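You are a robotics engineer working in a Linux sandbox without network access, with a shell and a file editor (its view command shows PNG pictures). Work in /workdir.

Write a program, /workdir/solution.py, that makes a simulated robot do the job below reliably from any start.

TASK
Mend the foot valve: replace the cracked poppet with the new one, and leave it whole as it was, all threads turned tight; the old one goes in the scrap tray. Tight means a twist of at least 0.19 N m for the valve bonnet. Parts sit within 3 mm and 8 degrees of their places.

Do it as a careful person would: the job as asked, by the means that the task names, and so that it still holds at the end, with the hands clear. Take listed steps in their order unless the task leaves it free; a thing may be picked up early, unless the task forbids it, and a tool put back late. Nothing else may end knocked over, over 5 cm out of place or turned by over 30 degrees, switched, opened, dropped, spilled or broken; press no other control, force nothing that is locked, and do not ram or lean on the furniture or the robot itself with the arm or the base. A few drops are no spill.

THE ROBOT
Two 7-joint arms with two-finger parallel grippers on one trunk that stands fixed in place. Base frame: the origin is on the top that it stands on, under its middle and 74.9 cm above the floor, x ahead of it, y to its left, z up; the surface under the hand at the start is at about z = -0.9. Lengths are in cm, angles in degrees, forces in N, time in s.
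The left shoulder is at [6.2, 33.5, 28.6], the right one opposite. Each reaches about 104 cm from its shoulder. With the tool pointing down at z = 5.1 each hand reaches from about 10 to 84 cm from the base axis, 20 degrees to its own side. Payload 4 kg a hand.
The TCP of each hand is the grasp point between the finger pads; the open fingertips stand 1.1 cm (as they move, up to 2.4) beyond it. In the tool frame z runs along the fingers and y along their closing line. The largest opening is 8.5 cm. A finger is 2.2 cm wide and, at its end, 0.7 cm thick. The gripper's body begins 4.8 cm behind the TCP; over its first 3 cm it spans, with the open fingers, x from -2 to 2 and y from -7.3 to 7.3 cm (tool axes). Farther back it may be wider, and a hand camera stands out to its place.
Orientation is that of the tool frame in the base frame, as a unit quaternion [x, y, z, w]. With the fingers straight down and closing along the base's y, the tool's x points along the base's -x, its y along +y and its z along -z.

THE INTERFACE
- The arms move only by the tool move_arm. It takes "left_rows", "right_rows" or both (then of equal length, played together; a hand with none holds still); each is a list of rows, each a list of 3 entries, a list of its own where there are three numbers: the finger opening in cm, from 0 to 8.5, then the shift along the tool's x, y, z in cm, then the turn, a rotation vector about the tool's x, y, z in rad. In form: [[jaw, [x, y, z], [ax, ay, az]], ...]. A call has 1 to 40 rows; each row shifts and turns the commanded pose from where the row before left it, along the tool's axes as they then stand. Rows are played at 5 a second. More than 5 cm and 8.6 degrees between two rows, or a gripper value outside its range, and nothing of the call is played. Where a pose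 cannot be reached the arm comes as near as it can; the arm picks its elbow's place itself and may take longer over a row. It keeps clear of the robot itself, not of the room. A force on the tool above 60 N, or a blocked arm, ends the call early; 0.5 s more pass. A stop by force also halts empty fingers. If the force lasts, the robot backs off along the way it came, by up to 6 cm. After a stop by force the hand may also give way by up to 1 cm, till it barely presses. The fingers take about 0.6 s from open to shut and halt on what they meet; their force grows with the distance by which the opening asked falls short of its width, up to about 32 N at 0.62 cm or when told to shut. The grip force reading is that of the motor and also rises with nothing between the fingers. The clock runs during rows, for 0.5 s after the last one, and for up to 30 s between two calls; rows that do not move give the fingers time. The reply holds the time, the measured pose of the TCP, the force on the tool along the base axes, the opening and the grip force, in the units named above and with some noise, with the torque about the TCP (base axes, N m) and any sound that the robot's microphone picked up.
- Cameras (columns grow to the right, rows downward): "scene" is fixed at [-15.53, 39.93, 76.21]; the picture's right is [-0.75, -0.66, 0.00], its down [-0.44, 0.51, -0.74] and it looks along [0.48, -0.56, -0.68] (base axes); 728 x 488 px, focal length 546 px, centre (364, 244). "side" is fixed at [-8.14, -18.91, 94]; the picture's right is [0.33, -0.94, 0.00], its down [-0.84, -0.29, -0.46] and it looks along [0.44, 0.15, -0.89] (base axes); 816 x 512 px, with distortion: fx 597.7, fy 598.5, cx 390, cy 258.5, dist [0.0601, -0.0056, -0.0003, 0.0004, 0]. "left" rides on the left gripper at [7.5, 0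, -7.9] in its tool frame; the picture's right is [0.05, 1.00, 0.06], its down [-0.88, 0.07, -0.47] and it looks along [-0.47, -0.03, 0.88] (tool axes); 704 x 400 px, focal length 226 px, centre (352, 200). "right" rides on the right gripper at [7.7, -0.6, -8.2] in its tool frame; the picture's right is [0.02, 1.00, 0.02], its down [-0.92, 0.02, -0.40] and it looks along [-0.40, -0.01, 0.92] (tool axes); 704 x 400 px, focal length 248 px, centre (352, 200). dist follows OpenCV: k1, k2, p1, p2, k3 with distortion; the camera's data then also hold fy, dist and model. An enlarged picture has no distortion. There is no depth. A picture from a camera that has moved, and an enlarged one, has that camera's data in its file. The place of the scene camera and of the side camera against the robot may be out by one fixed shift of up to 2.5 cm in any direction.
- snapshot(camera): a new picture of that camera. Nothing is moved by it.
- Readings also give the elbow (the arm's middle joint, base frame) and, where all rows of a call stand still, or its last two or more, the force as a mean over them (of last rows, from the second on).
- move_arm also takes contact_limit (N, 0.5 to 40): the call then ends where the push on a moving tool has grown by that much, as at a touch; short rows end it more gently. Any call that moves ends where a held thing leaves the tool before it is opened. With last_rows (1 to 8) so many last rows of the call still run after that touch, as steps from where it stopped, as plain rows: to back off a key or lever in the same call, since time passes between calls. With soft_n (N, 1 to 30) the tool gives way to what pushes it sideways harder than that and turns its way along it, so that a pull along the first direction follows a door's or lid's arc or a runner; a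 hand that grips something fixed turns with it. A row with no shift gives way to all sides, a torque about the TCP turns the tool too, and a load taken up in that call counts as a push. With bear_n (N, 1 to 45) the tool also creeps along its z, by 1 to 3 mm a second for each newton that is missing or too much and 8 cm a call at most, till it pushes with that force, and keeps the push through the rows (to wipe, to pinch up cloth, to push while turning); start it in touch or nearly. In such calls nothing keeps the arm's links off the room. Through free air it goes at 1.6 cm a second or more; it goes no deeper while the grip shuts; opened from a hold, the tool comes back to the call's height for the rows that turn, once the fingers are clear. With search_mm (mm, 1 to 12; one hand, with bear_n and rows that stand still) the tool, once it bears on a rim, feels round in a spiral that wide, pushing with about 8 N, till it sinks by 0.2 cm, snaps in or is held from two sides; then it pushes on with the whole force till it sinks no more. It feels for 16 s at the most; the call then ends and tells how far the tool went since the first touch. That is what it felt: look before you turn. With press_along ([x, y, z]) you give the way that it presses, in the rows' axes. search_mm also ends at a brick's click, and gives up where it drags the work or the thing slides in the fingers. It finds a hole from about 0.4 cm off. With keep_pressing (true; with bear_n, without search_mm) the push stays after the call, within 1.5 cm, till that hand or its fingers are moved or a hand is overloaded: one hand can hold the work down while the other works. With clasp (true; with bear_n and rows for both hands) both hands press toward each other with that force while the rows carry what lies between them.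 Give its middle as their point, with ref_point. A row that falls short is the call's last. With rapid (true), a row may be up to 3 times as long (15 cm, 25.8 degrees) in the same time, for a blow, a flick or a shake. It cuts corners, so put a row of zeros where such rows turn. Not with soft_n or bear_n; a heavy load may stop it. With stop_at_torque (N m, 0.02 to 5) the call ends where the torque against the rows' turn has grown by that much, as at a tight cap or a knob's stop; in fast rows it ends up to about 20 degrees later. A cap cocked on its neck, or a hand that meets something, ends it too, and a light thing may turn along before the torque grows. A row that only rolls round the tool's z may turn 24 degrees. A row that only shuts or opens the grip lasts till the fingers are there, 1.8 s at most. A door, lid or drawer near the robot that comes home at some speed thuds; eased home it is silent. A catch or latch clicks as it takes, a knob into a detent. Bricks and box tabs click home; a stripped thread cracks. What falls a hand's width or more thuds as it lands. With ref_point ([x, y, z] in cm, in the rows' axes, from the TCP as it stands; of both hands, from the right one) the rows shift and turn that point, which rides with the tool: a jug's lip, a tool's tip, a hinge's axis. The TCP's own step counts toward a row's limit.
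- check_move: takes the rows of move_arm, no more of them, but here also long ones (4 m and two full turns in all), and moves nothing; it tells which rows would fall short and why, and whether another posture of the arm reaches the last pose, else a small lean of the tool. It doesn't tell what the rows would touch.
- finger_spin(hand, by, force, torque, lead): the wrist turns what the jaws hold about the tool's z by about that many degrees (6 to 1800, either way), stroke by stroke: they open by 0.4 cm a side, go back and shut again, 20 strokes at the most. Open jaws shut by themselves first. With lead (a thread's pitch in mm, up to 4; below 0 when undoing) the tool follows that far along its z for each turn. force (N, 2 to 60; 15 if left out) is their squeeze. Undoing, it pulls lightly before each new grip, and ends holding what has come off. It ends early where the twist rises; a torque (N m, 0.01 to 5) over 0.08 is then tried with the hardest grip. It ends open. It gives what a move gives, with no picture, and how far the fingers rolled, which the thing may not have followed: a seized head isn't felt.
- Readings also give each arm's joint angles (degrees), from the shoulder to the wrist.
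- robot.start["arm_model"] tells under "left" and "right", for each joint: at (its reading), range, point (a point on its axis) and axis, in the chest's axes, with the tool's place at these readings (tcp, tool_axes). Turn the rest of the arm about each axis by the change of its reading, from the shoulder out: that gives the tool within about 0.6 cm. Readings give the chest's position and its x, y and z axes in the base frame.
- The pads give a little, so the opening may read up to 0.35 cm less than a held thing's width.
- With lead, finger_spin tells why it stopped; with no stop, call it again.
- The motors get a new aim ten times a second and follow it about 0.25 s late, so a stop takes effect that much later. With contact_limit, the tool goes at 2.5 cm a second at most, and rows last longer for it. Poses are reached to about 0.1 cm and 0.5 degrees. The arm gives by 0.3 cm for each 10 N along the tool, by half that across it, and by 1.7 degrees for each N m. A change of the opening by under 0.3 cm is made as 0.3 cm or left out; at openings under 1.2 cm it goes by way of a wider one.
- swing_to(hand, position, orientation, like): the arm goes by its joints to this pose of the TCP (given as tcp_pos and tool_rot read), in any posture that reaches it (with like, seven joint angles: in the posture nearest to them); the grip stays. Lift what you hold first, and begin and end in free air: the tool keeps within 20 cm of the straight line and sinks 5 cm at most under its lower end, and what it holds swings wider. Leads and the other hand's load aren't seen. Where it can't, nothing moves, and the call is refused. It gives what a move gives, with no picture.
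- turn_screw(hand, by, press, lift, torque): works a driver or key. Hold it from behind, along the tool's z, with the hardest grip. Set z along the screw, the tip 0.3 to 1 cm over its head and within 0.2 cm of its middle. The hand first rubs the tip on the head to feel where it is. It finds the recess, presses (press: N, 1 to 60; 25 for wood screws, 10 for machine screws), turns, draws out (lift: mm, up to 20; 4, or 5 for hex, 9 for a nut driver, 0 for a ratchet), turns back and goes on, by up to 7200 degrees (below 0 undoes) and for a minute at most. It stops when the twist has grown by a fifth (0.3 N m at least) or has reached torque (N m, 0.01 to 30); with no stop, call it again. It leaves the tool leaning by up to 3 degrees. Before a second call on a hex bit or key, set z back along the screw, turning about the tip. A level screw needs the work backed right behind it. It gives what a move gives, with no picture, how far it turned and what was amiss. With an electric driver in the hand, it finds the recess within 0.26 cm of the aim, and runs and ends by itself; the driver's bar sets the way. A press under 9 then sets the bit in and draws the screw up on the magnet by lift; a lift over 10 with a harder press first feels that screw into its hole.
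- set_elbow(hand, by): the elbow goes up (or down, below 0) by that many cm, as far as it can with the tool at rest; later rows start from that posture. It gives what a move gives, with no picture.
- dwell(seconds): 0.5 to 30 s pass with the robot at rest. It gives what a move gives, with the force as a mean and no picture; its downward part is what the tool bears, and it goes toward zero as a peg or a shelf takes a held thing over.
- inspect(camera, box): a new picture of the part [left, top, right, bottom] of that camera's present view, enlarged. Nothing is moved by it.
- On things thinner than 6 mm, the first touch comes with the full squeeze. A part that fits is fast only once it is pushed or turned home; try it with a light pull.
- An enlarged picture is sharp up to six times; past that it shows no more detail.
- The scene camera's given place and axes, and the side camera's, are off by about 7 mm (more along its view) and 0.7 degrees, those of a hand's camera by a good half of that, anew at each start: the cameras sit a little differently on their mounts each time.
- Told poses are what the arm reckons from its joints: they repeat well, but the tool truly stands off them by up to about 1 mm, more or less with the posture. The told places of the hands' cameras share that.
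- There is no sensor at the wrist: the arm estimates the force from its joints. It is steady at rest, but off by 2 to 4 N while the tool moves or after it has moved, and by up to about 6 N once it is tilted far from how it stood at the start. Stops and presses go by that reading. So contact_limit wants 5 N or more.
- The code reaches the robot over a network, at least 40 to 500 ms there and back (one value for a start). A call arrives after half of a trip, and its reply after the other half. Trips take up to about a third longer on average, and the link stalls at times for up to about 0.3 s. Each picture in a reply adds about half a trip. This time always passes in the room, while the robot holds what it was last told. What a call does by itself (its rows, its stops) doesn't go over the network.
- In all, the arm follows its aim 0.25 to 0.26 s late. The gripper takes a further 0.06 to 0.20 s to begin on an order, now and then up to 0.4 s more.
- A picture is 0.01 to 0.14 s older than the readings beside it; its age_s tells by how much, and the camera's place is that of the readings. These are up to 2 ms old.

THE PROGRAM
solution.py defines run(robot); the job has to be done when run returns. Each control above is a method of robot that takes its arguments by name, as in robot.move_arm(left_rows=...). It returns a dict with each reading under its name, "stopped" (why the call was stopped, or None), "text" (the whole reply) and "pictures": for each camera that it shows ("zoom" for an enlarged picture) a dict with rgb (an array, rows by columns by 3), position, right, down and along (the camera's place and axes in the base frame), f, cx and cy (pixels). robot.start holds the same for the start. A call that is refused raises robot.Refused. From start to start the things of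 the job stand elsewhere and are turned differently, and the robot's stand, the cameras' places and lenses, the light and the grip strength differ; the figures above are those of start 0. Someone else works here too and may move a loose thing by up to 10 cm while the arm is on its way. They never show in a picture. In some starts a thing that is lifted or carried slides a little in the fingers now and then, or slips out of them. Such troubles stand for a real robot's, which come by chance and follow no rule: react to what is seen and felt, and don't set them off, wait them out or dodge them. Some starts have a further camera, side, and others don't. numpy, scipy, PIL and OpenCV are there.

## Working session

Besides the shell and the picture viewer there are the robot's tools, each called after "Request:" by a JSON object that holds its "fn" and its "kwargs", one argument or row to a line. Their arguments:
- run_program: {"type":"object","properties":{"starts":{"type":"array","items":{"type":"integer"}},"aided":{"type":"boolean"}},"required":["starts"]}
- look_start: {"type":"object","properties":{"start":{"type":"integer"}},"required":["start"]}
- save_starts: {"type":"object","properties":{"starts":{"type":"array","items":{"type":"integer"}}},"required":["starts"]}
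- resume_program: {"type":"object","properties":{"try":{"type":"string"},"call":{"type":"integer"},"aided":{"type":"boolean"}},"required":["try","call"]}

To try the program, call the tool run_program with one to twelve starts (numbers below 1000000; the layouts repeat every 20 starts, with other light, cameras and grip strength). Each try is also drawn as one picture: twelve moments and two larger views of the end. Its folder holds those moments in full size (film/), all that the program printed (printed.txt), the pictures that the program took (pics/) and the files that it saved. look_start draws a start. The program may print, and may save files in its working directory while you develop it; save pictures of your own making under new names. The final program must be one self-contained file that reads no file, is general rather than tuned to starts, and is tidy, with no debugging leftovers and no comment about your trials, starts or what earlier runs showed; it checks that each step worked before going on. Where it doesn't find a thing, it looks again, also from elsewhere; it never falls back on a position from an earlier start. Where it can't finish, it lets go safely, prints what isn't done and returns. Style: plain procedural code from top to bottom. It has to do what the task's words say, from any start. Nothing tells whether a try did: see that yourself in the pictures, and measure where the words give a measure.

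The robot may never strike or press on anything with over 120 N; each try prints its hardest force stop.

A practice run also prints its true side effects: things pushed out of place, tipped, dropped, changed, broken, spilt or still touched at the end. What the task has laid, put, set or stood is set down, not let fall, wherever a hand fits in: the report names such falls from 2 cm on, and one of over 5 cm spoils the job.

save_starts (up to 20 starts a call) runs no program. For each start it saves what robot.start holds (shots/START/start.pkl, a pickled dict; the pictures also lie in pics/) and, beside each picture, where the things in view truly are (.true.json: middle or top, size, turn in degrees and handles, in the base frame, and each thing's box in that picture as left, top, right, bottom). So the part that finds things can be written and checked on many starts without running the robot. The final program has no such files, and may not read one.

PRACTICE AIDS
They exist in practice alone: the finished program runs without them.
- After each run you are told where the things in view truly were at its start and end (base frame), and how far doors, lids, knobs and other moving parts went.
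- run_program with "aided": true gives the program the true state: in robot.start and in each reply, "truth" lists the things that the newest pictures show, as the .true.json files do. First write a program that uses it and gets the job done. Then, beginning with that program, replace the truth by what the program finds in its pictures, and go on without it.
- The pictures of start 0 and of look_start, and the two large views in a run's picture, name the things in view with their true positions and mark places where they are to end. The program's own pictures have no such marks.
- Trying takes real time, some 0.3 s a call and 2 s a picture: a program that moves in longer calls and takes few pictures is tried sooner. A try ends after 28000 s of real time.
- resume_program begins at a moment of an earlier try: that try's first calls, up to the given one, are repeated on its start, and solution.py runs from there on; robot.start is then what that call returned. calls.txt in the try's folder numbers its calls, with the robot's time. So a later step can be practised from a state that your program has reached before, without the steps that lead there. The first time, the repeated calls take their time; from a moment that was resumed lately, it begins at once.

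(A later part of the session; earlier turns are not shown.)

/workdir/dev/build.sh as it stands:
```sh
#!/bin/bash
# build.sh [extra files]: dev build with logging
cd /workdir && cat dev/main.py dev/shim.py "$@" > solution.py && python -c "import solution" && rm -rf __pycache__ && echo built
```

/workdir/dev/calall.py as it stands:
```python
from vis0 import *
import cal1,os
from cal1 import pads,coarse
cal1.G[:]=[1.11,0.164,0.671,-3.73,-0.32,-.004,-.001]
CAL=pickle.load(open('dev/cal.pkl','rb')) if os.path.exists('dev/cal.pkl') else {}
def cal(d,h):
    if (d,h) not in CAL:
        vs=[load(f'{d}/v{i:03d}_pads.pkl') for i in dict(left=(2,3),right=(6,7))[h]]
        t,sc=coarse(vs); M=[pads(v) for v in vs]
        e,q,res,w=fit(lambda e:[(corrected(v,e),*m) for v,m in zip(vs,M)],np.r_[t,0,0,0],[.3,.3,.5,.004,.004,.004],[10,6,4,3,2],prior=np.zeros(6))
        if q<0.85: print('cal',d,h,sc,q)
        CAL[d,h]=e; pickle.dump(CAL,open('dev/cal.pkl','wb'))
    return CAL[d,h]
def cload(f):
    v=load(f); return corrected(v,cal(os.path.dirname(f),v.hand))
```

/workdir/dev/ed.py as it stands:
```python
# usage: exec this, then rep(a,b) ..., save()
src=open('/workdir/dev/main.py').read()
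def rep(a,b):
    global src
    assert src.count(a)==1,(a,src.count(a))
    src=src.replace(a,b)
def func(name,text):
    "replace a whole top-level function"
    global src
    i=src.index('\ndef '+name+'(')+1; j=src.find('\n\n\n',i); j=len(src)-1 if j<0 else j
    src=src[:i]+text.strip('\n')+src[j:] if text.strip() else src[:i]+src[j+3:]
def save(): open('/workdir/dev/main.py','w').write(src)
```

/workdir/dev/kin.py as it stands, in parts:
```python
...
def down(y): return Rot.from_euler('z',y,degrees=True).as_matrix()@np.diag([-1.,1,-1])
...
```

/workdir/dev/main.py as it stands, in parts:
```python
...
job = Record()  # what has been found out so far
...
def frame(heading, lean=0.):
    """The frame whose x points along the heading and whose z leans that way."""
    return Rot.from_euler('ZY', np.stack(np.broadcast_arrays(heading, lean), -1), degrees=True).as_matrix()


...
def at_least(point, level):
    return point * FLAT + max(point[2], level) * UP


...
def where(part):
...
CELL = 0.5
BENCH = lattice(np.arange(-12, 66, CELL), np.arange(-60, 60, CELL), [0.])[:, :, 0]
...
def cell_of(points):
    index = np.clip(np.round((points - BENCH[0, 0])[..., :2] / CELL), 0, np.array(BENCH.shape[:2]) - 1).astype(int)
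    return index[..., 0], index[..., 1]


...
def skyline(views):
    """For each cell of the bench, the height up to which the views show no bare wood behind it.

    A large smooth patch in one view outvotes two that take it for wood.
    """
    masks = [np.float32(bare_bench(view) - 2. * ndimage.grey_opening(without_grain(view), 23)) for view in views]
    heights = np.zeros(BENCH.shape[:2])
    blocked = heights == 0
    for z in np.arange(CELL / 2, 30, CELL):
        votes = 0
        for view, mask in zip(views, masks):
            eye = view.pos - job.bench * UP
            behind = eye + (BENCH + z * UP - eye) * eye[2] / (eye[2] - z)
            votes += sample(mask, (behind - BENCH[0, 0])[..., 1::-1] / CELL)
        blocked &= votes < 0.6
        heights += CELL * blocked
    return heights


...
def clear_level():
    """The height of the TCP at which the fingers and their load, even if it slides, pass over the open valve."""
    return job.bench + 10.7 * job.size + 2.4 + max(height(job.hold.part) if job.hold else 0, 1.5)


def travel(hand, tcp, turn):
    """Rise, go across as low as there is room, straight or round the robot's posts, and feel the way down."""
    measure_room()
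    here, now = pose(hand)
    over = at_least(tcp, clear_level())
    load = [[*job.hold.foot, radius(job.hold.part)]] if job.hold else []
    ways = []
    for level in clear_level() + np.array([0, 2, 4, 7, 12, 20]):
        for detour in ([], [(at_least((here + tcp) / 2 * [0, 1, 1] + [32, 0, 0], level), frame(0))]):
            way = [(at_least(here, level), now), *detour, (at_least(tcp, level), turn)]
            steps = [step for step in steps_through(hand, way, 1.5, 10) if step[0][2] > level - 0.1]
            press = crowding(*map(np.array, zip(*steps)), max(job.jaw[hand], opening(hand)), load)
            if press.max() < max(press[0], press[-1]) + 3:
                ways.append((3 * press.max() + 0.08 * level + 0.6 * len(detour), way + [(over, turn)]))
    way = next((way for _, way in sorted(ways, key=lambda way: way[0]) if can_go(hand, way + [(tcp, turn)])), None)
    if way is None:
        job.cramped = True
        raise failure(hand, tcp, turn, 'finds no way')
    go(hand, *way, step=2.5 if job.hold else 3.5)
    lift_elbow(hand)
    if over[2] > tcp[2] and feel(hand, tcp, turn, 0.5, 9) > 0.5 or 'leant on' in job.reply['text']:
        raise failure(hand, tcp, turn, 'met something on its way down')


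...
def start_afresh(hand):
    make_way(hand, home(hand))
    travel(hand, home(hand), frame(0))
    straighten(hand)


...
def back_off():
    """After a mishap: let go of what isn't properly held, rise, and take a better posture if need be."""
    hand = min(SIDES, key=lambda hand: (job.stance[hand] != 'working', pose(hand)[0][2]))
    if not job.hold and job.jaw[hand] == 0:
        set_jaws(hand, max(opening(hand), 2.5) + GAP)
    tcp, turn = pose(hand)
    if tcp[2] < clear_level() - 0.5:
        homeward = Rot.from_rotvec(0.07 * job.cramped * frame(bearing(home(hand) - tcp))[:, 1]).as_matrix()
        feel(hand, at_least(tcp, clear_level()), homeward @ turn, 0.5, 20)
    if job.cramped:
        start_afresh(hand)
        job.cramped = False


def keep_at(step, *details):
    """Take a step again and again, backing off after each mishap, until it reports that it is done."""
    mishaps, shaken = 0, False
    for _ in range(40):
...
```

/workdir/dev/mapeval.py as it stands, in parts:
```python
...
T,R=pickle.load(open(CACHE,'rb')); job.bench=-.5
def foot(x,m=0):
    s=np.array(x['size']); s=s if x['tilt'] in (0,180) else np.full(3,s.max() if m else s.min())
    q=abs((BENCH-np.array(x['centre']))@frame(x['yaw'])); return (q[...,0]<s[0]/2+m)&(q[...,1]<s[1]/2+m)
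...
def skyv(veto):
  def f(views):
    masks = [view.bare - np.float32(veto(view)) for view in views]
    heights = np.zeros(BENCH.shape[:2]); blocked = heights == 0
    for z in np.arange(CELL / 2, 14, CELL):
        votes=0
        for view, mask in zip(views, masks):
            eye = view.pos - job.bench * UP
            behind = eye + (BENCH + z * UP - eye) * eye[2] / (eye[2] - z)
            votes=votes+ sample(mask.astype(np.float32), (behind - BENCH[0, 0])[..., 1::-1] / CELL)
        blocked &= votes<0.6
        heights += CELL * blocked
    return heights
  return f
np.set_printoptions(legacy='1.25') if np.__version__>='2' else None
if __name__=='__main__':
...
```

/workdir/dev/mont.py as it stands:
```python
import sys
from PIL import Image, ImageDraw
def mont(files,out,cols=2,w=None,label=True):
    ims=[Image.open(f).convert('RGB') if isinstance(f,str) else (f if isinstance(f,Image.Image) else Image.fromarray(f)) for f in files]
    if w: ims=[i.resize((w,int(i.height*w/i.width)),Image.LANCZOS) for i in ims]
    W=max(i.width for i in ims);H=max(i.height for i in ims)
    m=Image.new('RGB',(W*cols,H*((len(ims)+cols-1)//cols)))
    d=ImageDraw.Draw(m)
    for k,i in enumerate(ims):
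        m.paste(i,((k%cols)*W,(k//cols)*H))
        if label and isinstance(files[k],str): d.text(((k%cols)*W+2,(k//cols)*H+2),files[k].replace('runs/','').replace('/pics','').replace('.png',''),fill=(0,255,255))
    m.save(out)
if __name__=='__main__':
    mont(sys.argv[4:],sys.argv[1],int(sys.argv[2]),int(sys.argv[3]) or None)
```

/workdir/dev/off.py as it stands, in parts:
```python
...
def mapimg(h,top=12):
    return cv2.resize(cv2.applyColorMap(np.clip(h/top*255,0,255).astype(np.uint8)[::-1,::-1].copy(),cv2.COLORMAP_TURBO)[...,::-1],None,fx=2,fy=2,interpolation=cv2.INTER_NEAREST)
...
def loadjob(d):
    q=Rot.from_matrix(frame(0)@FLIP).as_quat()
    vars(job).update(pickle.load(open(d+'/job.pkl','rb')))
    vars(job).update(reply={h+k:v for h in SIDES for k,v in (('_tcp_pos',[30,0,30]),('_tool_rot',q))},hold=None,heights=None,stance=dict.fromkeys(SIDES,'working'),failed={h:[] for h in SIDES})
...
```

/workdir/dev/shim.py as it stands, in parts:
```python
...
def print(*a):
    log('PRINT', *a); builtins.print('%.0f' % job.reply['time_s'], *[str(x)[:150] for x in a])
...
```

```bash
cd /workdir && cat dev/off.py | head -70; cat > /tmp/a.py <<'E'
exec(open('/workdir/dev/off.py').read())
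import glob
ims=[]
for d in ['runs/038_start5425','runs/024_start305']+sorted(glob.glob('runs/033_start265')):
    loadjob(d)
    h=np.maximum(job.clutter,job.fixed)
    im=cv2.applyColorMap(np.uint8(np.sqrt(h/30)*255),cv2.COLORMAP_JET)
    i,j=cell_of(np.array([39.5,-25.1,0])); im[i,j]=255
    ims.append(cv2.resize(im[::-1,::-1],None,fx=2.5,fy=2.5,interpolation=cv2.INTER_NEAREST))
cv2.imwrite('/tmp/maps.png',np.hstack(ims))
E
python /tmp/a.py
```

```text
import sys,os,glob,pickle,time
sys.path.insert(0,'/workdir/dev')
from mont import mont
import calall
exec(open('/workdir/dev/main.py').read())
for _p in PARTS: _p.pieces=edge_pieces(_p); _p.place=None
job.shoulder={'left':np.array([6,33,28.58]),'right':np.array([6,-33,28.58])}
def mk(rgb,**k):
    return Record(rgb=rgb,tone=cv2.GaussianBlur(np.log(rgb.astype(np.float32)+25),(0,0),0.8),fields={},**k)
def raw(f):
    v=calall.load(f)
    return mk(v.rgb,pos=v.pos,axes=v.axes,f=v.f,centre=v.centre,tcp=v.tcp,turn=v.tool@FLIP,opening=v.opening,truth=v.truth,file=f,cam=v.hand)
CAL2=pickle.load(open('dev/cal2.pkl','rb')) if os.path.exists('dev/cal2.pkl') else {}
def cal2(d,h):
    if (d,h) not in CAL2:
        CAL2[d,h]=mount_error([raw(f'{d}/v{i:03d}_pads.pkl') for i in dict(left=(2,3),right=(6,7))[h]]); pickle.dump(CAL2,open('dev/cal2.pkl','wb'))
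    return CAL2[d,h]
def old(f):
    v=raw(f); v.pos=v.pos+cal2(os.path.dirname(f),v.cam)[0]@v.axes; return v
def new(f):
    d=pickle.load(open(f,'rb')); rgb=cv2.imdecode(d.pop('png'),1); return mk(rgb,file=f,**d)
NAMES={'bonnet':'valve bonnet','stem guide':'stem guide','spring':'valve spring','spacer':'spring spacer','new poppet':'new poppet','cracked poppet':'cracked poppet'}
def tr(v,name):
    for x in v.truth:
        if x['name']==NAMES.get(name,name) and 'centre' in x: return x
_T={}
def setup(d):
    if d not in _T:
        T={}
        for f in sorted(glob.glob(d+'/v0*_over.pkl')+glob.glob(d+'/v0*_neck.pkl')):
            for x in pickle.load(open(f,'rb'))['truth']:
                if 'centre' in x: T[x['name']]=x
        _T[d]=T
    T=_T[d]; b=T['valve bonnet']; z0=T['leaflet']['foot_top_z'][0]
    job.size=(b['foot_top_z'][1]-z0+b['size'][2])/(14.36+9.7); job.bench=z0; job.valve=np.r_[b['centre'][:2],z0]
    return T
def draw(v,part,pl,scale=1,col=(0,255,0),im=None):
    if im is None: im=cv2.resize(v.rgb,None,fx=scale,fy=scale,interpolation=cv2.INTER_CUBIC)
    P=part_edges(v,part,pl,160)[0]
    for u in (project(v,P)+.5)*scale-.5:
        cv2.circle(im,(int(u[0]*16),int(u[1]*16)),16,col,-1,cv2.LINE_AA,4)
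    return im
def mapimg(h,top=12):
    return cv2.resize(cv2.applyColorMap(np.clip(h/top*255,0,255).astype(np.uint8)[::-1,::-1].copy(),cv2.COLORMAP_TURBO)[...,::-1],None,fx=2,fy=2,interpolation=cv2.INTER_NEAREST)
RUNS=[d for d in sorted(glob.glob('runs/00[89]_*')+glob.glob('runs/012_*')) if not d.endswith('start10')]
np.set_printoptions(precision=2,suppress=True,linewidth=200)
def loadjob(d):
    q=Rot.from_matrix(frame(0)@FLIP).as_quat()
    vars(job).update(pickle.load(open(d+'/job.pkl','rb')))
    vars(job).update(reply={h+k:v for h in SIDES for k,v in (('_tcp_pos',[30,0,30]),('_tool_rot',q))},hold=None,heights=None,stance=dict.fromkeys(SIDES,'working'),failed={h:[] for h in SIDES})
def plan(p,g,n=5):
    for i in range(n):
        if where(p)==g and lean_of(p.place.axis)<1: break
        h=best_hold(p,g); s=strain_holding(h,h.tcp,h.turn); p.place=None; measure_room(); put=best_put(h,*targets(p,h.hand,g)); p.place=put.place
        job.stance={h.hand:'working',other(h.hand):'parked'}; job.reply[h.hand+'_tool_rot']=Rot.from_matrix(put.turn@FLIP).as_quat()
        print(f"  {p.name}:{h.hand} h{h.heading:.0f} l{h.hand_lean} s{h.slant:.0f} tcp{h.tcp} ({s:.1f}) > h{heading_of(put.turn):.0f} ({put.cost:.1f}) {put.place.foot} {put.place.axis}")
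```

View /tmp/maps.png

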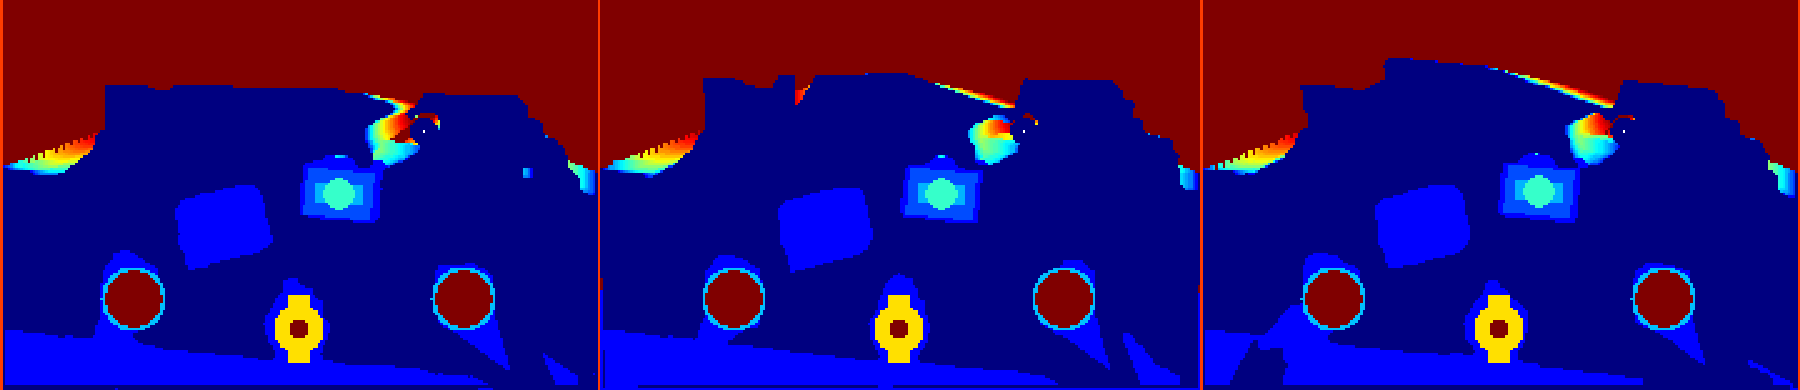

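```bash
cd /workdir && python - <<'E'
exec(open('/workdir/dev/ed.py').read())
rep('''    """Rise, go across as low as there is room, straight or round the robot's posts, and feel the way down."""''',
    '''    """Rise, go across as low as there is room, straight or by the middle of the bench, and feel the way down."""''')
rep('''    ways = []
    for level in clear_level() + np.array([0, 2, 4, 7, 12, 20]):
        for detour in ([], [(at_least((here + tcp) / 2 * [0, 1, 1] + [32, 0, 0], level), frame(0))]):
            way = [(at_least(here, level), now), *detour, (at_least(tcp, level), turn)]
''','''    detours = [(0, []), (0.6, [([32, (here[1] + tcp[1]) / 2, 0], frame(0))]),
               (3, [([26, here[1], 0], now)]), (3, [([26, tcp[1], 0], turn)])]
    ways = []
    for level in clear_level() + np.array([0, 2, 4, 7, 12, 20]):
        for price, detour in detours:
            way = [(at_least(point, level), facing) for point, facing in [(here, now), *detour, (tcp, turn)]]
''')
rep('''0.08 * level + 0.6 * len(detour)''','''0.08 * level + price''')
rep('''    if job.cramped:
        start_afresh(hand)
        job.cramped = False
''','''    if job.cramped:
        try:
            start_afresh(hand)
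        except Mishap:
            if job.hold:  # it has to be set down on the way
                job.hold.true = False
        job.cramped = False
''')
rep('''    A large smooth patch in one view outvotes two that take it for wood.
''','''    A large smooth patch in one view outvotes two that take it for wood. Only broad things are tall:
    a narrow peak is air that no view sees through.
''')
rep('''        heights += CELL * blocked
    return heights
''','''        heights += CELL * blocked
    core = CELL * ndimage.distance_transform_edt(heights > 8) > 4.5
    return np.where(CELL * ndimage.distance_transform_edt(~core) < 6.5, heights, np.minimum(heights, 8))
''')
save()
E
cat dev/mapeval.py
```

```text
exec(open('/workdir/dev/off.py').read())
import json
CACHE='/tmp/mapcache.pkl'
def grain_of(view):
    cells = BENCH + job.bench * UP
    light, seen = sample(cv2.GaussianBlur(view.tone.mean(2), (0, 0), 1), project(view, cells)), in_sight(view, cells)
    grain = ndimage.uniform_filter(abs(cv2.GaussianBlur(light, (0, 0), 0.8) - cv2.GaussianBlur(light, (0, 0), 1.6)), 7)
    return np.where(seen,grain/np.percentile(grain[seen & IN_FRONT], 25),9).astype(np.float32)
if not os.path.exists(CACHE):
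    T={};R={}
    for d in sorted(glob.glob('runs/*')):
        fs=sorted(glob.glob(d+'/w*map_bench.pkl'))[:4]
        if len(fs)<4 or not os.path.exists(d+'/job.pkl'): continue
        loadjob(d); job.bench=-.5
        vs=[new(f) for f in fs]; L=int(d.split('start')[1])%20
        for v in vs:
            for x in v.truth:
                if 'centre' in x: T.setdefault(L,{})[x['name']]=x
        R[d]=dict(L=L,fixed=job.fixed,tray=job.tray,views=[Record(pos=v.pos,bare=bare_bench(v),smooth=without_grain(v),grain=grain_of(v)) for v in vs])
    pickle.dump((T,R),open(CACHE,'wb'))
T,R=pickle.load(open(CACHE,'rb')); job.bench=-.5
def foot(x,m=0):
    s=np.array(x['size']); s=s if x['tilt'] in (0,180) else np.full(3,s.max() if m else s.min())
    q=abs((BENCH-np.array(x['centre']))@frame(x['yaw'])); return (q[...,0]<s[0]/2+m)&(q[...,1]<s[1]/2+m)
def evaluate(sky,show=8):
    out=[]
    for d,r in R.items():
        if r['L'] not in T: continue
        gap = CELL * ndimage.distance_transform_edt((r['fixed'] == 0) & ~r['tray'])
        hidden = gap < np.interp(BENCH[..., 0], [6, 10, 18], [30, 6, 3])
        c=np.minimum(sky(r['views']),np.where(hidden,.5,30)); r['clutter']=c
        X=T[r['L']]; near=(BENCH[...,0]<44)&(abs(BENCH[...,1])<42)
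        dist=CELL*ndimage.distance_transform_edt(c<6)
        miss=max([0]+[(dist*(foot(x)&near)).max() for n,x in X.items() if 'carton' in n and x['size'][2]>6])
        anyt=np.any([foot(x,5) for x in X.values()],0)
        false=((c>3)&~anyt&(abs(BENCH[...,0]-23)<13)&(abs(BENCH[...,1])<28)).sum()/4
        out.append((d[5:].replace('start',''),round(miss,1),false))
    print(len(out),'miss>3:',sum(o[1]>3 for o in out),[o[:2] for o in sorted(out,key=lambda o:-o[1])[:show]]); print('  false>10:',sum(o[2]>10 for o in out),[o[::2] for o in sorted(out,key=lambda o:-o[2])[:show]])
def skyv(veto):
  def f(views):
    masks = [view.bare - np.float32(veto(view)) for view in views]
    heights = np.zeros(BENCH.shape[:2]); blocked = heights == 0
    for z in np.arange(CELL / 2, 14, CELL):
        votes=0
        for view, mask in zip(views, masks):
            eye = view.pos - job.bench * UP
            behind = eye + (BENCH + z * UP - eye) * eye[2] / (eye[2] - z)
            votes=votes+ sample(mask.astype(np.float32), (behind - BENCH[0, 0])[..., 1::-1] / CELL)
        blocked &= votes<0.6
        heights += CELL * blocked
    return heights
  return f
np.set_printoptions(legacy='1.25') if np.__version__>='2' else None
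if __name__=='__main__':
    print(sorted(T),len(R))
    for w in (0,1,2): print(w); evaluate(skyv(lambda v:w*v.smooth))
```

```bash
cd /workdir && cat > /tmp/a.py <<'E'
src=open('/workdir/dev/mapeval.py').read().split("if __name__")[0]; exec(src)
def cap(h):
    core = CELL * ndimage.distance_transform_edt(h > 8) > 4.5
    return np.where(CELL * ndimage.distance_transform_edt(~core) < 6.5, h, np.minimum(h, 8))
out=[];ims={}
for d in sorted(glob.glob('runs/0[23]*/job.pkl')):
    d=os.path.dirname(d); L=int(d.split('start')[1])%20
    if int(d[5:8])<24 or L not in T: continue
    loadjob(d); h=job.clutter.copy(); h[:,[0,-1]]=h[:,[1,-2]]; c=cap(h)
    big=np.any([foot(x) for n,x in T[L].items() if 'carton' in n or 'leaflet' in n],0)
    lost=(c<h)&big
    dist=CELL*ndimage.distance_transform_edt(c<=8)
    out.append((round(float((dist*lost).max()),1),int(lost.sum()/4),d[5:],np.round(BENCH[lost].mean(0)[:2]) if lost.any() else None))
    im=mapimg(np.maximum(c,job.fixed),30); m=cv2.resize(np.uint8(c<h)[::-1,::-1].copy(),None,fx=2,fy=2,interpolation=0); im[m>0]=(255,255,255)
    e=cv2.resize(np.uint8(big)[::-1,::-1].copy(),None,fx=2,fy=2,interpolation=0); im[(e>0)&(cv2.erode(e,np.ones((3,3)))==0)]=(255,0,255)
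    ims[d[5:]]=cv2.putText(im.copy(),d[5:],(5,305),0,.5,(255,255,255))
out.sort(key=lambda o:-o[0]); print(len(out)); [print(o) for o in out[:10]]
ks=[o[2] for o in out[:7]]+['038_start5425','024_start305']
cv2.imwrite('/tmp/maps.png',np.vstack([np.hstack([ims[k] for k in ks[i:i+3]]) for i in (0,3,6)])[...,::-1])
E
python /tmp/a.py
```

```text
69
(14.3, 17, '025_start326', array([ 20., -49.]))
(13.7, 54, '027_start246', array([ 20., -51.]))
(8.6, 78, '026_start233', array([ 25., -54.]))
(8.5, 25, '024_start302', array([ 25., -57.]))
(8.0, 75, '024_start313', array([ 25., -54.]))
(7.6, 16, '024_start306', array([ 16., -53.]))
(6.0, 9, '027_start248', array([ 34., -59.]))
(6.0, 9, '028_start248', array([ 34., -59.]))
(2.0, 3, '033_start253', array([ 21., -51.]))
(1.0, 0, '025_start307', array([ 26., -53.]))
```

View /tmp/maps.png

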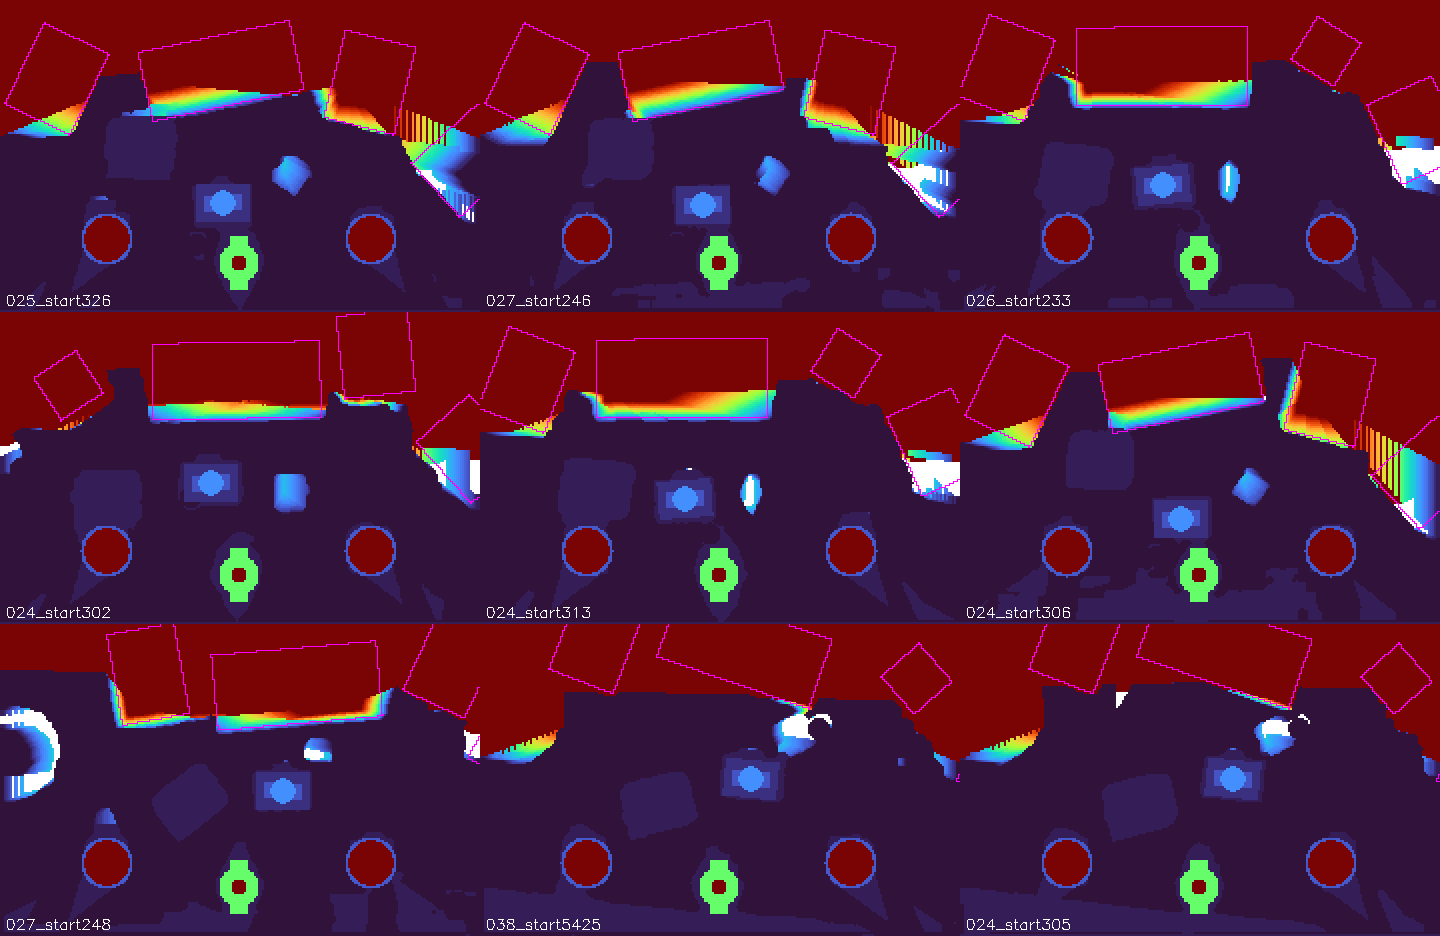

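```bash
cd /workdir && python - <<'E'
exec(open('/workdir/dev/ed.py').read())
rep('''    return np.where(CELL * ndimage.distance_transform_edt(~core) < 6.5, heights, np.minimum(heights, 8))
''','''    narrow = (CELL * ndimage.distance_transform_edt(~core) > 6.5) & (abs(BENCH[..., 1]) < 42)
    return np.where(narrow, np.minimum(heights, 8), heights)
''')
rep('''    a narrow peak is air that no view sees through.''','''    a narrow peak in front of the robot is air that no view sees through.''')
save()
E
sed -i 's/    return np.where(CELL \* ndimage.distance_transform_edt(~core) < 6.5, h,/    return np.where((CELL * ndimage.distance_transform_edt(~core) < 6.5)|(abs(BENCH[...,1])>=42), h,/' /tmp/a.py && python /tmp/a.py | head -5; dev/build.sh
```

```text
69
(0.0, 0, '024_start300', None)
(0.0, 0, '024_start301', None)
(0.0, 0, '024_start302', None)
(0.0, 0, '024_start305', None)
built
```

Request:
{"fn": "run_program", "kwargs": {
  "starts": [5425,6005,6019,6011,6009,6016,6003,6008,6010,6012,6017,6018]
}}

```text
start 5425: the program ran to its end; ended at 772 s after 398 calls; force stops 0; side effects: none; picture: runs/039_start5425/film.png
truly, at the start (base frame, cm): new poppet middle [39.5, -25.1, 3.0], turned 159.0 degrees; stem guide middle [27.2, -8.4, 9.3], turned -96.0 degrees; valve bonnet middle [27.2, -8.4, 9.3], turned -96.0 degrees; scrap tray top [20.4, 14.9, -0.2], turned -77.0 degrees; poppet block middle [37.3, -18.6, 0.5], turned -63.0 degrees; float arm carton middle [52.0, -49.4, 8.2], turned 41.0 degrees; leaflet middle [59.7, -6.4, 12.2], turned -109.0 degrees; scrap tray middle [20.4, 14.9, 0.9], turned -77.0 degrees
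truly, at the end (base frame, cm): new poppet middle [27.3, -8.3, 6.5], turned -143.0 degrees; stem guide middle [27.2, -8.3, 9.3], turned -133.0 degrees; valve bonnet middle [27.2, -8.4, 9.3], turned -149.0 degrees; cracked poppet middle [21.0, 15.0, 3.4], turned -97.0 degrees; scrap tray top [20.4, 14.9, -0.2], turned -77.0 degrees; coupling carton middle [27.9, -68.1, 10.4], turned -128.0 degrees; float arm carton middle [52.0, -49.4, 8.2], turned 41.0 degrees; check valve carton middle [61.5, 30.6, 5.9], turned -111.0 degrees; suction hose coil middle [43.0, 51.0, 2.9], turned -145.0 degrees
769 The valve is mended.

start 6005: the program ran to its end; ended at 776 s after 393 calls; force stops 0; side effects: none; picture: runs/039_start6005/film.png
truly, at the start (base frame, cm): new poppet middle [39.5, -25.0, 3.0], turned 159.0 degrees; stem guide middle [27.2, -8.4, 9.3], turned -96.0 degrees; valve bonnet middle [27.2, -8.4, 9.3], turned -96.0 degrees; scrap tray top [20.4, 14.9, -0.2], turned -77.0 degrees; leaflet middle [59.7, -6.4, 12.2], turned -109.0 degrees; scrap tray middle [20.4, 14.9, 0.9], turned -77.0 degrees; float arm carton middle [52.0, -49.4, 8.2], turned 41.0 degrees; poppet block middle [37.3, -18.6, 0.5], turned -63.0 degrees; check valve carton middle [61.5, 30.6, 5.9], turned -111.0 degrees
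truly, at the end (base frame, cm): new poppet middle [27.2, -8.4, 6.5], turned 159.0 degrees; stem guide middle [27.2, -8.4, 9.3], turned -96.0 degrees; valve bonnet middle [27.2, -8.4, 9.3], turned -126.0 degrees; cracked poppet middle [19.9, 15.1, 3.4], turned -97.0 degrees; scrap tray top [20.4, 14.9, -0.2], turned -77.0 degrees; coupling carton middle [27.9, -68.1, 10.4], turned -128.0 degrees; float arm carton middle [52.0, -49.4, 8.2], turned 41.0 degrees; check valve carton middle [61.5, 30.6, 5.9], turned -111.0 degrees; suction hose coil middle [43.0, 51.0, 2.9], turned -145.0 degrees
773 The valve is mended.

start 6019: the program ran to its end; ended at 828 s after 368 calls; force stops 0; side effects: none; picture: runs/039_start6019/film.png
truly, at the start (base frame, cm): new poppet middle [22.5, -15.1, 2.7], turned -39.0 degrees; stem guide middle [27.2, -3.5, 9.0], turned -85.0 degrees; valve bonnet middle [27.2, -3.5, 9.0], turned -85.0 degrees; scrap tray top [19.1, 14.2, -0.5], turned -72.0 degrees; float arm carton middle [58.4, -39.4, 5.1], turned -64.0 degrees; poppet block middle [46.0, -16.2, 0.2], turned -53.0 degrees; leaflet middle [62.7, -1.1, 13.3], turned -85.0 degrees; scrap tray middle [19.1, 14.2, 0.7], turned -72.0 degrees
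truly, at the end (base frame, cm): new poppet middle [27.1, -3.5, 6.2], turned -36.0 degrees; valve bonnet middle [27.2, -3.5, 9.0], turned -125.0 degrees; cracked poppet middle [19.0, 14.1, 3.1], turned -85.0 degrees; scrap tray top [19.1, 14.2, -0.5], turned -72.0 degrees; check valve carton middle [50.5, 42.0, 10.6], turned -133.0 degrees; coupling carton middle [37.8, -66.9, 5.1], turned -112.0 degrees
824 The valve is mended.

start 6011: the program ran to its end; ended at 813 s after 391 calls; force stops 0; side effects: none; picture: runs/039_start6011/film.png
truly, at the start (base frame, cm): 
truly, at the end (base frame, cm): 
810 The valve is mended.

start 6009: the program ran to its end; ended at 1127 s after 434 calls; force stops 0; side effects: none; picture: runs/039_start6009/film.png
truly, at the start (base frame, cm): new poppet middle [23.9, -22.9, 2.9], turned -103.0 degrees; stem guide middle [15.2, -26.3, 9.1], turned -94.0 degrees; valve bonnet middle [15.2, -26.3, 9.1], turned -94.0 degrees; cracked poppet middle [15.2, -26.3, 6.4], turned -94.0 degrees; scrap tray top [20.2, -5.0, -0.2], turned -93.0 degrees; leaflet middle [46.3, -28.0, 13.0], turned -87.0 degrees; check valve carton middle [49.4, 14.8, 5.5], turned -152.0 degrees; scrap tray middle [20.2, -5.0, 0.9], turned -93.0 degrees; float arm carton middle [46.5, -67.8, 5.5], turned -104.0 degrees; poppet block middle [26.2, -37.9, 2.8], turned -80.0 degrees
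truly, at the end (base frame, cm): new poppet middle [15.2, -26.3, 6.4], turned -100.0 degrees; stem guide middle [15.2, -26.3, 9.1], turned -92.0 degrees; valve bonnet middle [15.2, -26.3, 9.1], turned -83.0 degrees; cracked poppet middle [20.0, -5.1, 3.3], turned -95.0 degrees; scrap tray top [20.2, -5.0, -0.2], turned -93.0 degrees; leaflet middle [46.3, -28.0, 13.0], turned -87.0 degrees; suction hose coil middle [31.7, 34.3, 2.8], turned 31.0 degrees; poppet block middle [26.2, -37.9, 2.8], turned -80.0 degrees
312 Trying again: the left hand can't lift the bonnet
567 Trying again: the new poppet has slipped out of the fingers
1123 The valve is mended.

start 6016: the program ran to its end; ended at 783 s after 395 calls; force stops 0; side effects: none; picture: runs/039_start6016/film.png
truly, at the start (base frame, cm): new poppet middle [9.1, -14.2, 3.4], turned 64.0 degrees; valve bonnet middle [17.7, -19.5, 9.6], turned -84.0 degrees; scrap tray top [19.7, 3.6, 0.3], turned -66.0 degrees; leaflet middle [41.8, -20.8, 12.8], turned -78.0 degrees; float arm carton middle [55.2, -51.0, 5.8], turned -76.0 degrees; check valve carton middle [48.4, 24.5, 10.7], turned -97.0 degrees; poppet block middle [19.1, -43.8, 3.3], turned -84.0 degrees
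truly, at the end (base frame, cm): 
780 The valve is mended.

start 6003: the program ran to its end; ended at 807 s after 403 calls; force stops 0; side effects: none; picture: runs/039_start6003/film.png
truly, at the start (base frame, cm): new poppet middle [20.2, -11.1, 3.4], turned 72.0 degrees; valve bonnet middle [29.0, -8.7, 9.7], turned -96.0 degrees; scrap tray top [22.1, 10.0, 0.3], turned -95.0 degrees; scrap tray middle [22.1, 10.0, 1.4], turned -95.0 degrees; poppet block middle [34.3, -33.7, 1.0], turned -121.0 degrees; leaflet middle [56.7, -14.9, 12.3], turned -92.0 degrees; check valve carton middle [65.6, 28.3, 6.1], turned -143.0 degrees
truly, at the end (base frame, cm): new poppet middle [29.0, -8.7, 6.9], turned 72.0 degrees; valve bonnet middle [29.0, -8.7, 9.7], turned -63.0 degrees; cracked poppet middle [21.9, 10.0, 3.8], turned -90.0 degrees; scrap tray top [22.1, 10.0, 0.3], turned -95.0 degrees; coupling carton middle [31.2, -71.8, 6.1], turned -92.0 degrees; poppet block middle [34.3, -33.7, 1.0], turned -121.0 degrees; float arm carton middle [55.2, -54.5, 6.1], turned -62.0 degrees; suction hose coil middle [43.3, 51.9, 3.3], turned -108.0 degrees
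804 The valve is mended.

start 6008: the program ran to its end; ended at 912 s after 422 calls; force stops 0; side effects: none; picture: runs/039_start6008/film.png
truly, at the start (base frame, cm): new poppet middle [33.4, -9.6, 2.5], turned 78.0 degrees; valve bonnet middle [24.4, -10.7, 8.4], turned -90.0 degrees; scrap tray top [21.4, 12.3, -0.5], turned -52.0 degrees; leaflet middle [50.3, -14.5, 12.3], turned -85.0 degrees; check valve carton middle [53.2, 22.7, 5.6], turned -80.0 degrees; poppet block middle [33.0, -19.6, 2.4], turned -95.0 degrees; scrap tray middle [21.4, 12.3, 0.6], turned -52.0 degrees; float arm carton middle [56.1, -53.5, 5.6], turned -115.0 degrees
truly, at the end (base frame, cm): new poppet middle [24.4, -10.7, 5.8], turned 79.0 degrees; valve bonnet middle [24.4, -10.7, 8.4], turned -61.0 degrees; cracked poppet middle [20.9, 12.1, 2.9], turned -90.0 degrees; scrap tray top [21.4, 12.3, -0.5], turned -52.0 degrees; check valve carton middle [53.2, 22.7, 5.6], turned -80.0 degrees; coupling carton middle [38.4, -70.1, 5.6], turned -118.0 degrees; float arm carton middle [56.1, -53.5, 5.6], turned -115.0 degrees
495 Trying again: the spacer isn't where it was
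908 The valve is mended.

start 6010: the program ran to its end; ended at 1256 s after 512 calls; force stops 0; side effects: none; picture: runs/039_start6010/film.png
truly, at the start (base frame, cm): 
truly, at the end (base frame, cm): 
604 Trying again: the left hand can't get round the new poppet
715 Keeping the posture: it found no way there; nothing moved
1252 The valve is mended.

start 6012: the program ran to its end; ended at 998 s after 466 calls; force stops 0; side effects: none; picture: runs/039_start6012/film.png
truly, at the start (base frame, cm): new poppet middle [15.9, -5.2, 3.0], turned -90.0 degrees; stem guide middle [24.7, -7.8, 9.0], turned -89.0 degrees; valve bonnet middle [24.7, -7.8, 9.0], turned -89.0 degrees; cracked poppet middle [24.7, -7.8, 6.4], turned -89.0 degrees; scrap tray top [13.9, 12.2, -0.1], turned -70.0 degrees; leaflet middle [51.1, -11.3, 13.7], turned -101.0 degrees; float arm carton middle [60.4, -48.9, 5.4], turned -99.0 degrees; poppet block middle [32.9, -17.0, 0.6], turned -104.0 degrees
truly, at the end (base frame, cm): new poppet middle [24.7, -7.9, 6.4], turned -90.0 degrees; stem guide middle [24.7, -7.9, 9.0], turned -81.0 degrees; valve bonnet middle [24.7, -7.8, 9.0], turned -175.0 degrees; cracked poppet middle [15.0, 12.1, 3.3], turned -89.0 degrees; scrap tray top [13.9, 12.2, -0.1], turned -70.0 degrees; check valve carton middle [54.2, 34.4, 5.4], turned -84.0 degrees; coupling carton middle [30.8, -71.0, 5.4], turned -114.0 degrees
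592 Trying again: the bonnet has slipped out of the fingers
680 Trying again: the bonnet isn't where it was
994 The valve is mended.

start 6017: the program ran to its end; ended at 901 s after 412 calls; force stops 0; side effects: none; picture: runs/039_start6017/film.png
truly, at the start (base frame, cm): 
truly, at the end (base frame, cm): new poppet middle [23.5, 5.8, 5.9], turned -71.0 degrees; stem guide middle [23.5, 5.8, 8.5], turned -83.0 degrees; valve bonnet middle [23.4, 5.8, 8.5], turned -39.0 degrees; cracked poppet middle [21.0, 26.1, 2.9], turned -83.0 degrees; scrap tray top [21.4, 26.0, -0.5], turned -76.0 degrees; coupling carton middle [44.7, -58.4, 4.9], turned -89.0 degrees; leaflet middle [47.4, 14.0, 11.4], turned -83.0 degrees; check valve carton middle [49.1, 53.1, 8.2], turned 171.0 degrees
629 Trying again: the bonnet isn't where it was
898 The valve is mended.

start 6018: the program ran to its end; ended at 805 s after 409 calls; force stops 0; side effects: none; picture: runs/039_start6018/film.png
truly, at the start (base frame, cm): new poppet middle [11.2, -17.3, 2.7], turned 72.0 degrees; valve bonnet middle [26.4, -6.8, 8.6], turned -85.0 degrees; scrap tray top [20.0, 16.2, -0.3], turned -107.0 degrees; leaflet middle [57.4, -7.5, 13.4], turned -78.0 degrees; float arm carton middle [60.7, -42.9, 5.6], turned -82.0 degrees; poppet block middle [37.4, -18.5, 0.4], turned -173.0 degrees; check valve carton middle [50.2, 31.7, 5.6], turned 100.0 degrees; coupling carton middle [44.3, -66.2, 8.7], turned 114.0 degrees
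truly, at the end (base frame, cm): new poppet middle [26.4, -6.7, 6.0], turned 75.0 degrees; valve bonnet middle [26.4, -6.8, 8.6], turned -111.0 degrees; cracked poppet middle [19.9, 16.9, 3.1], turned -84.0 degrees; scrap tray top [20.0, 16.2, -0.3], turned -107.0 degrees; check valve carton middle [50.2, 31.7, 5.6], turned 100.0 degrees; coupling carton middle [44.3, -66.2, 8.7], turned 114.0 degrees
802 The valve is mended.
```

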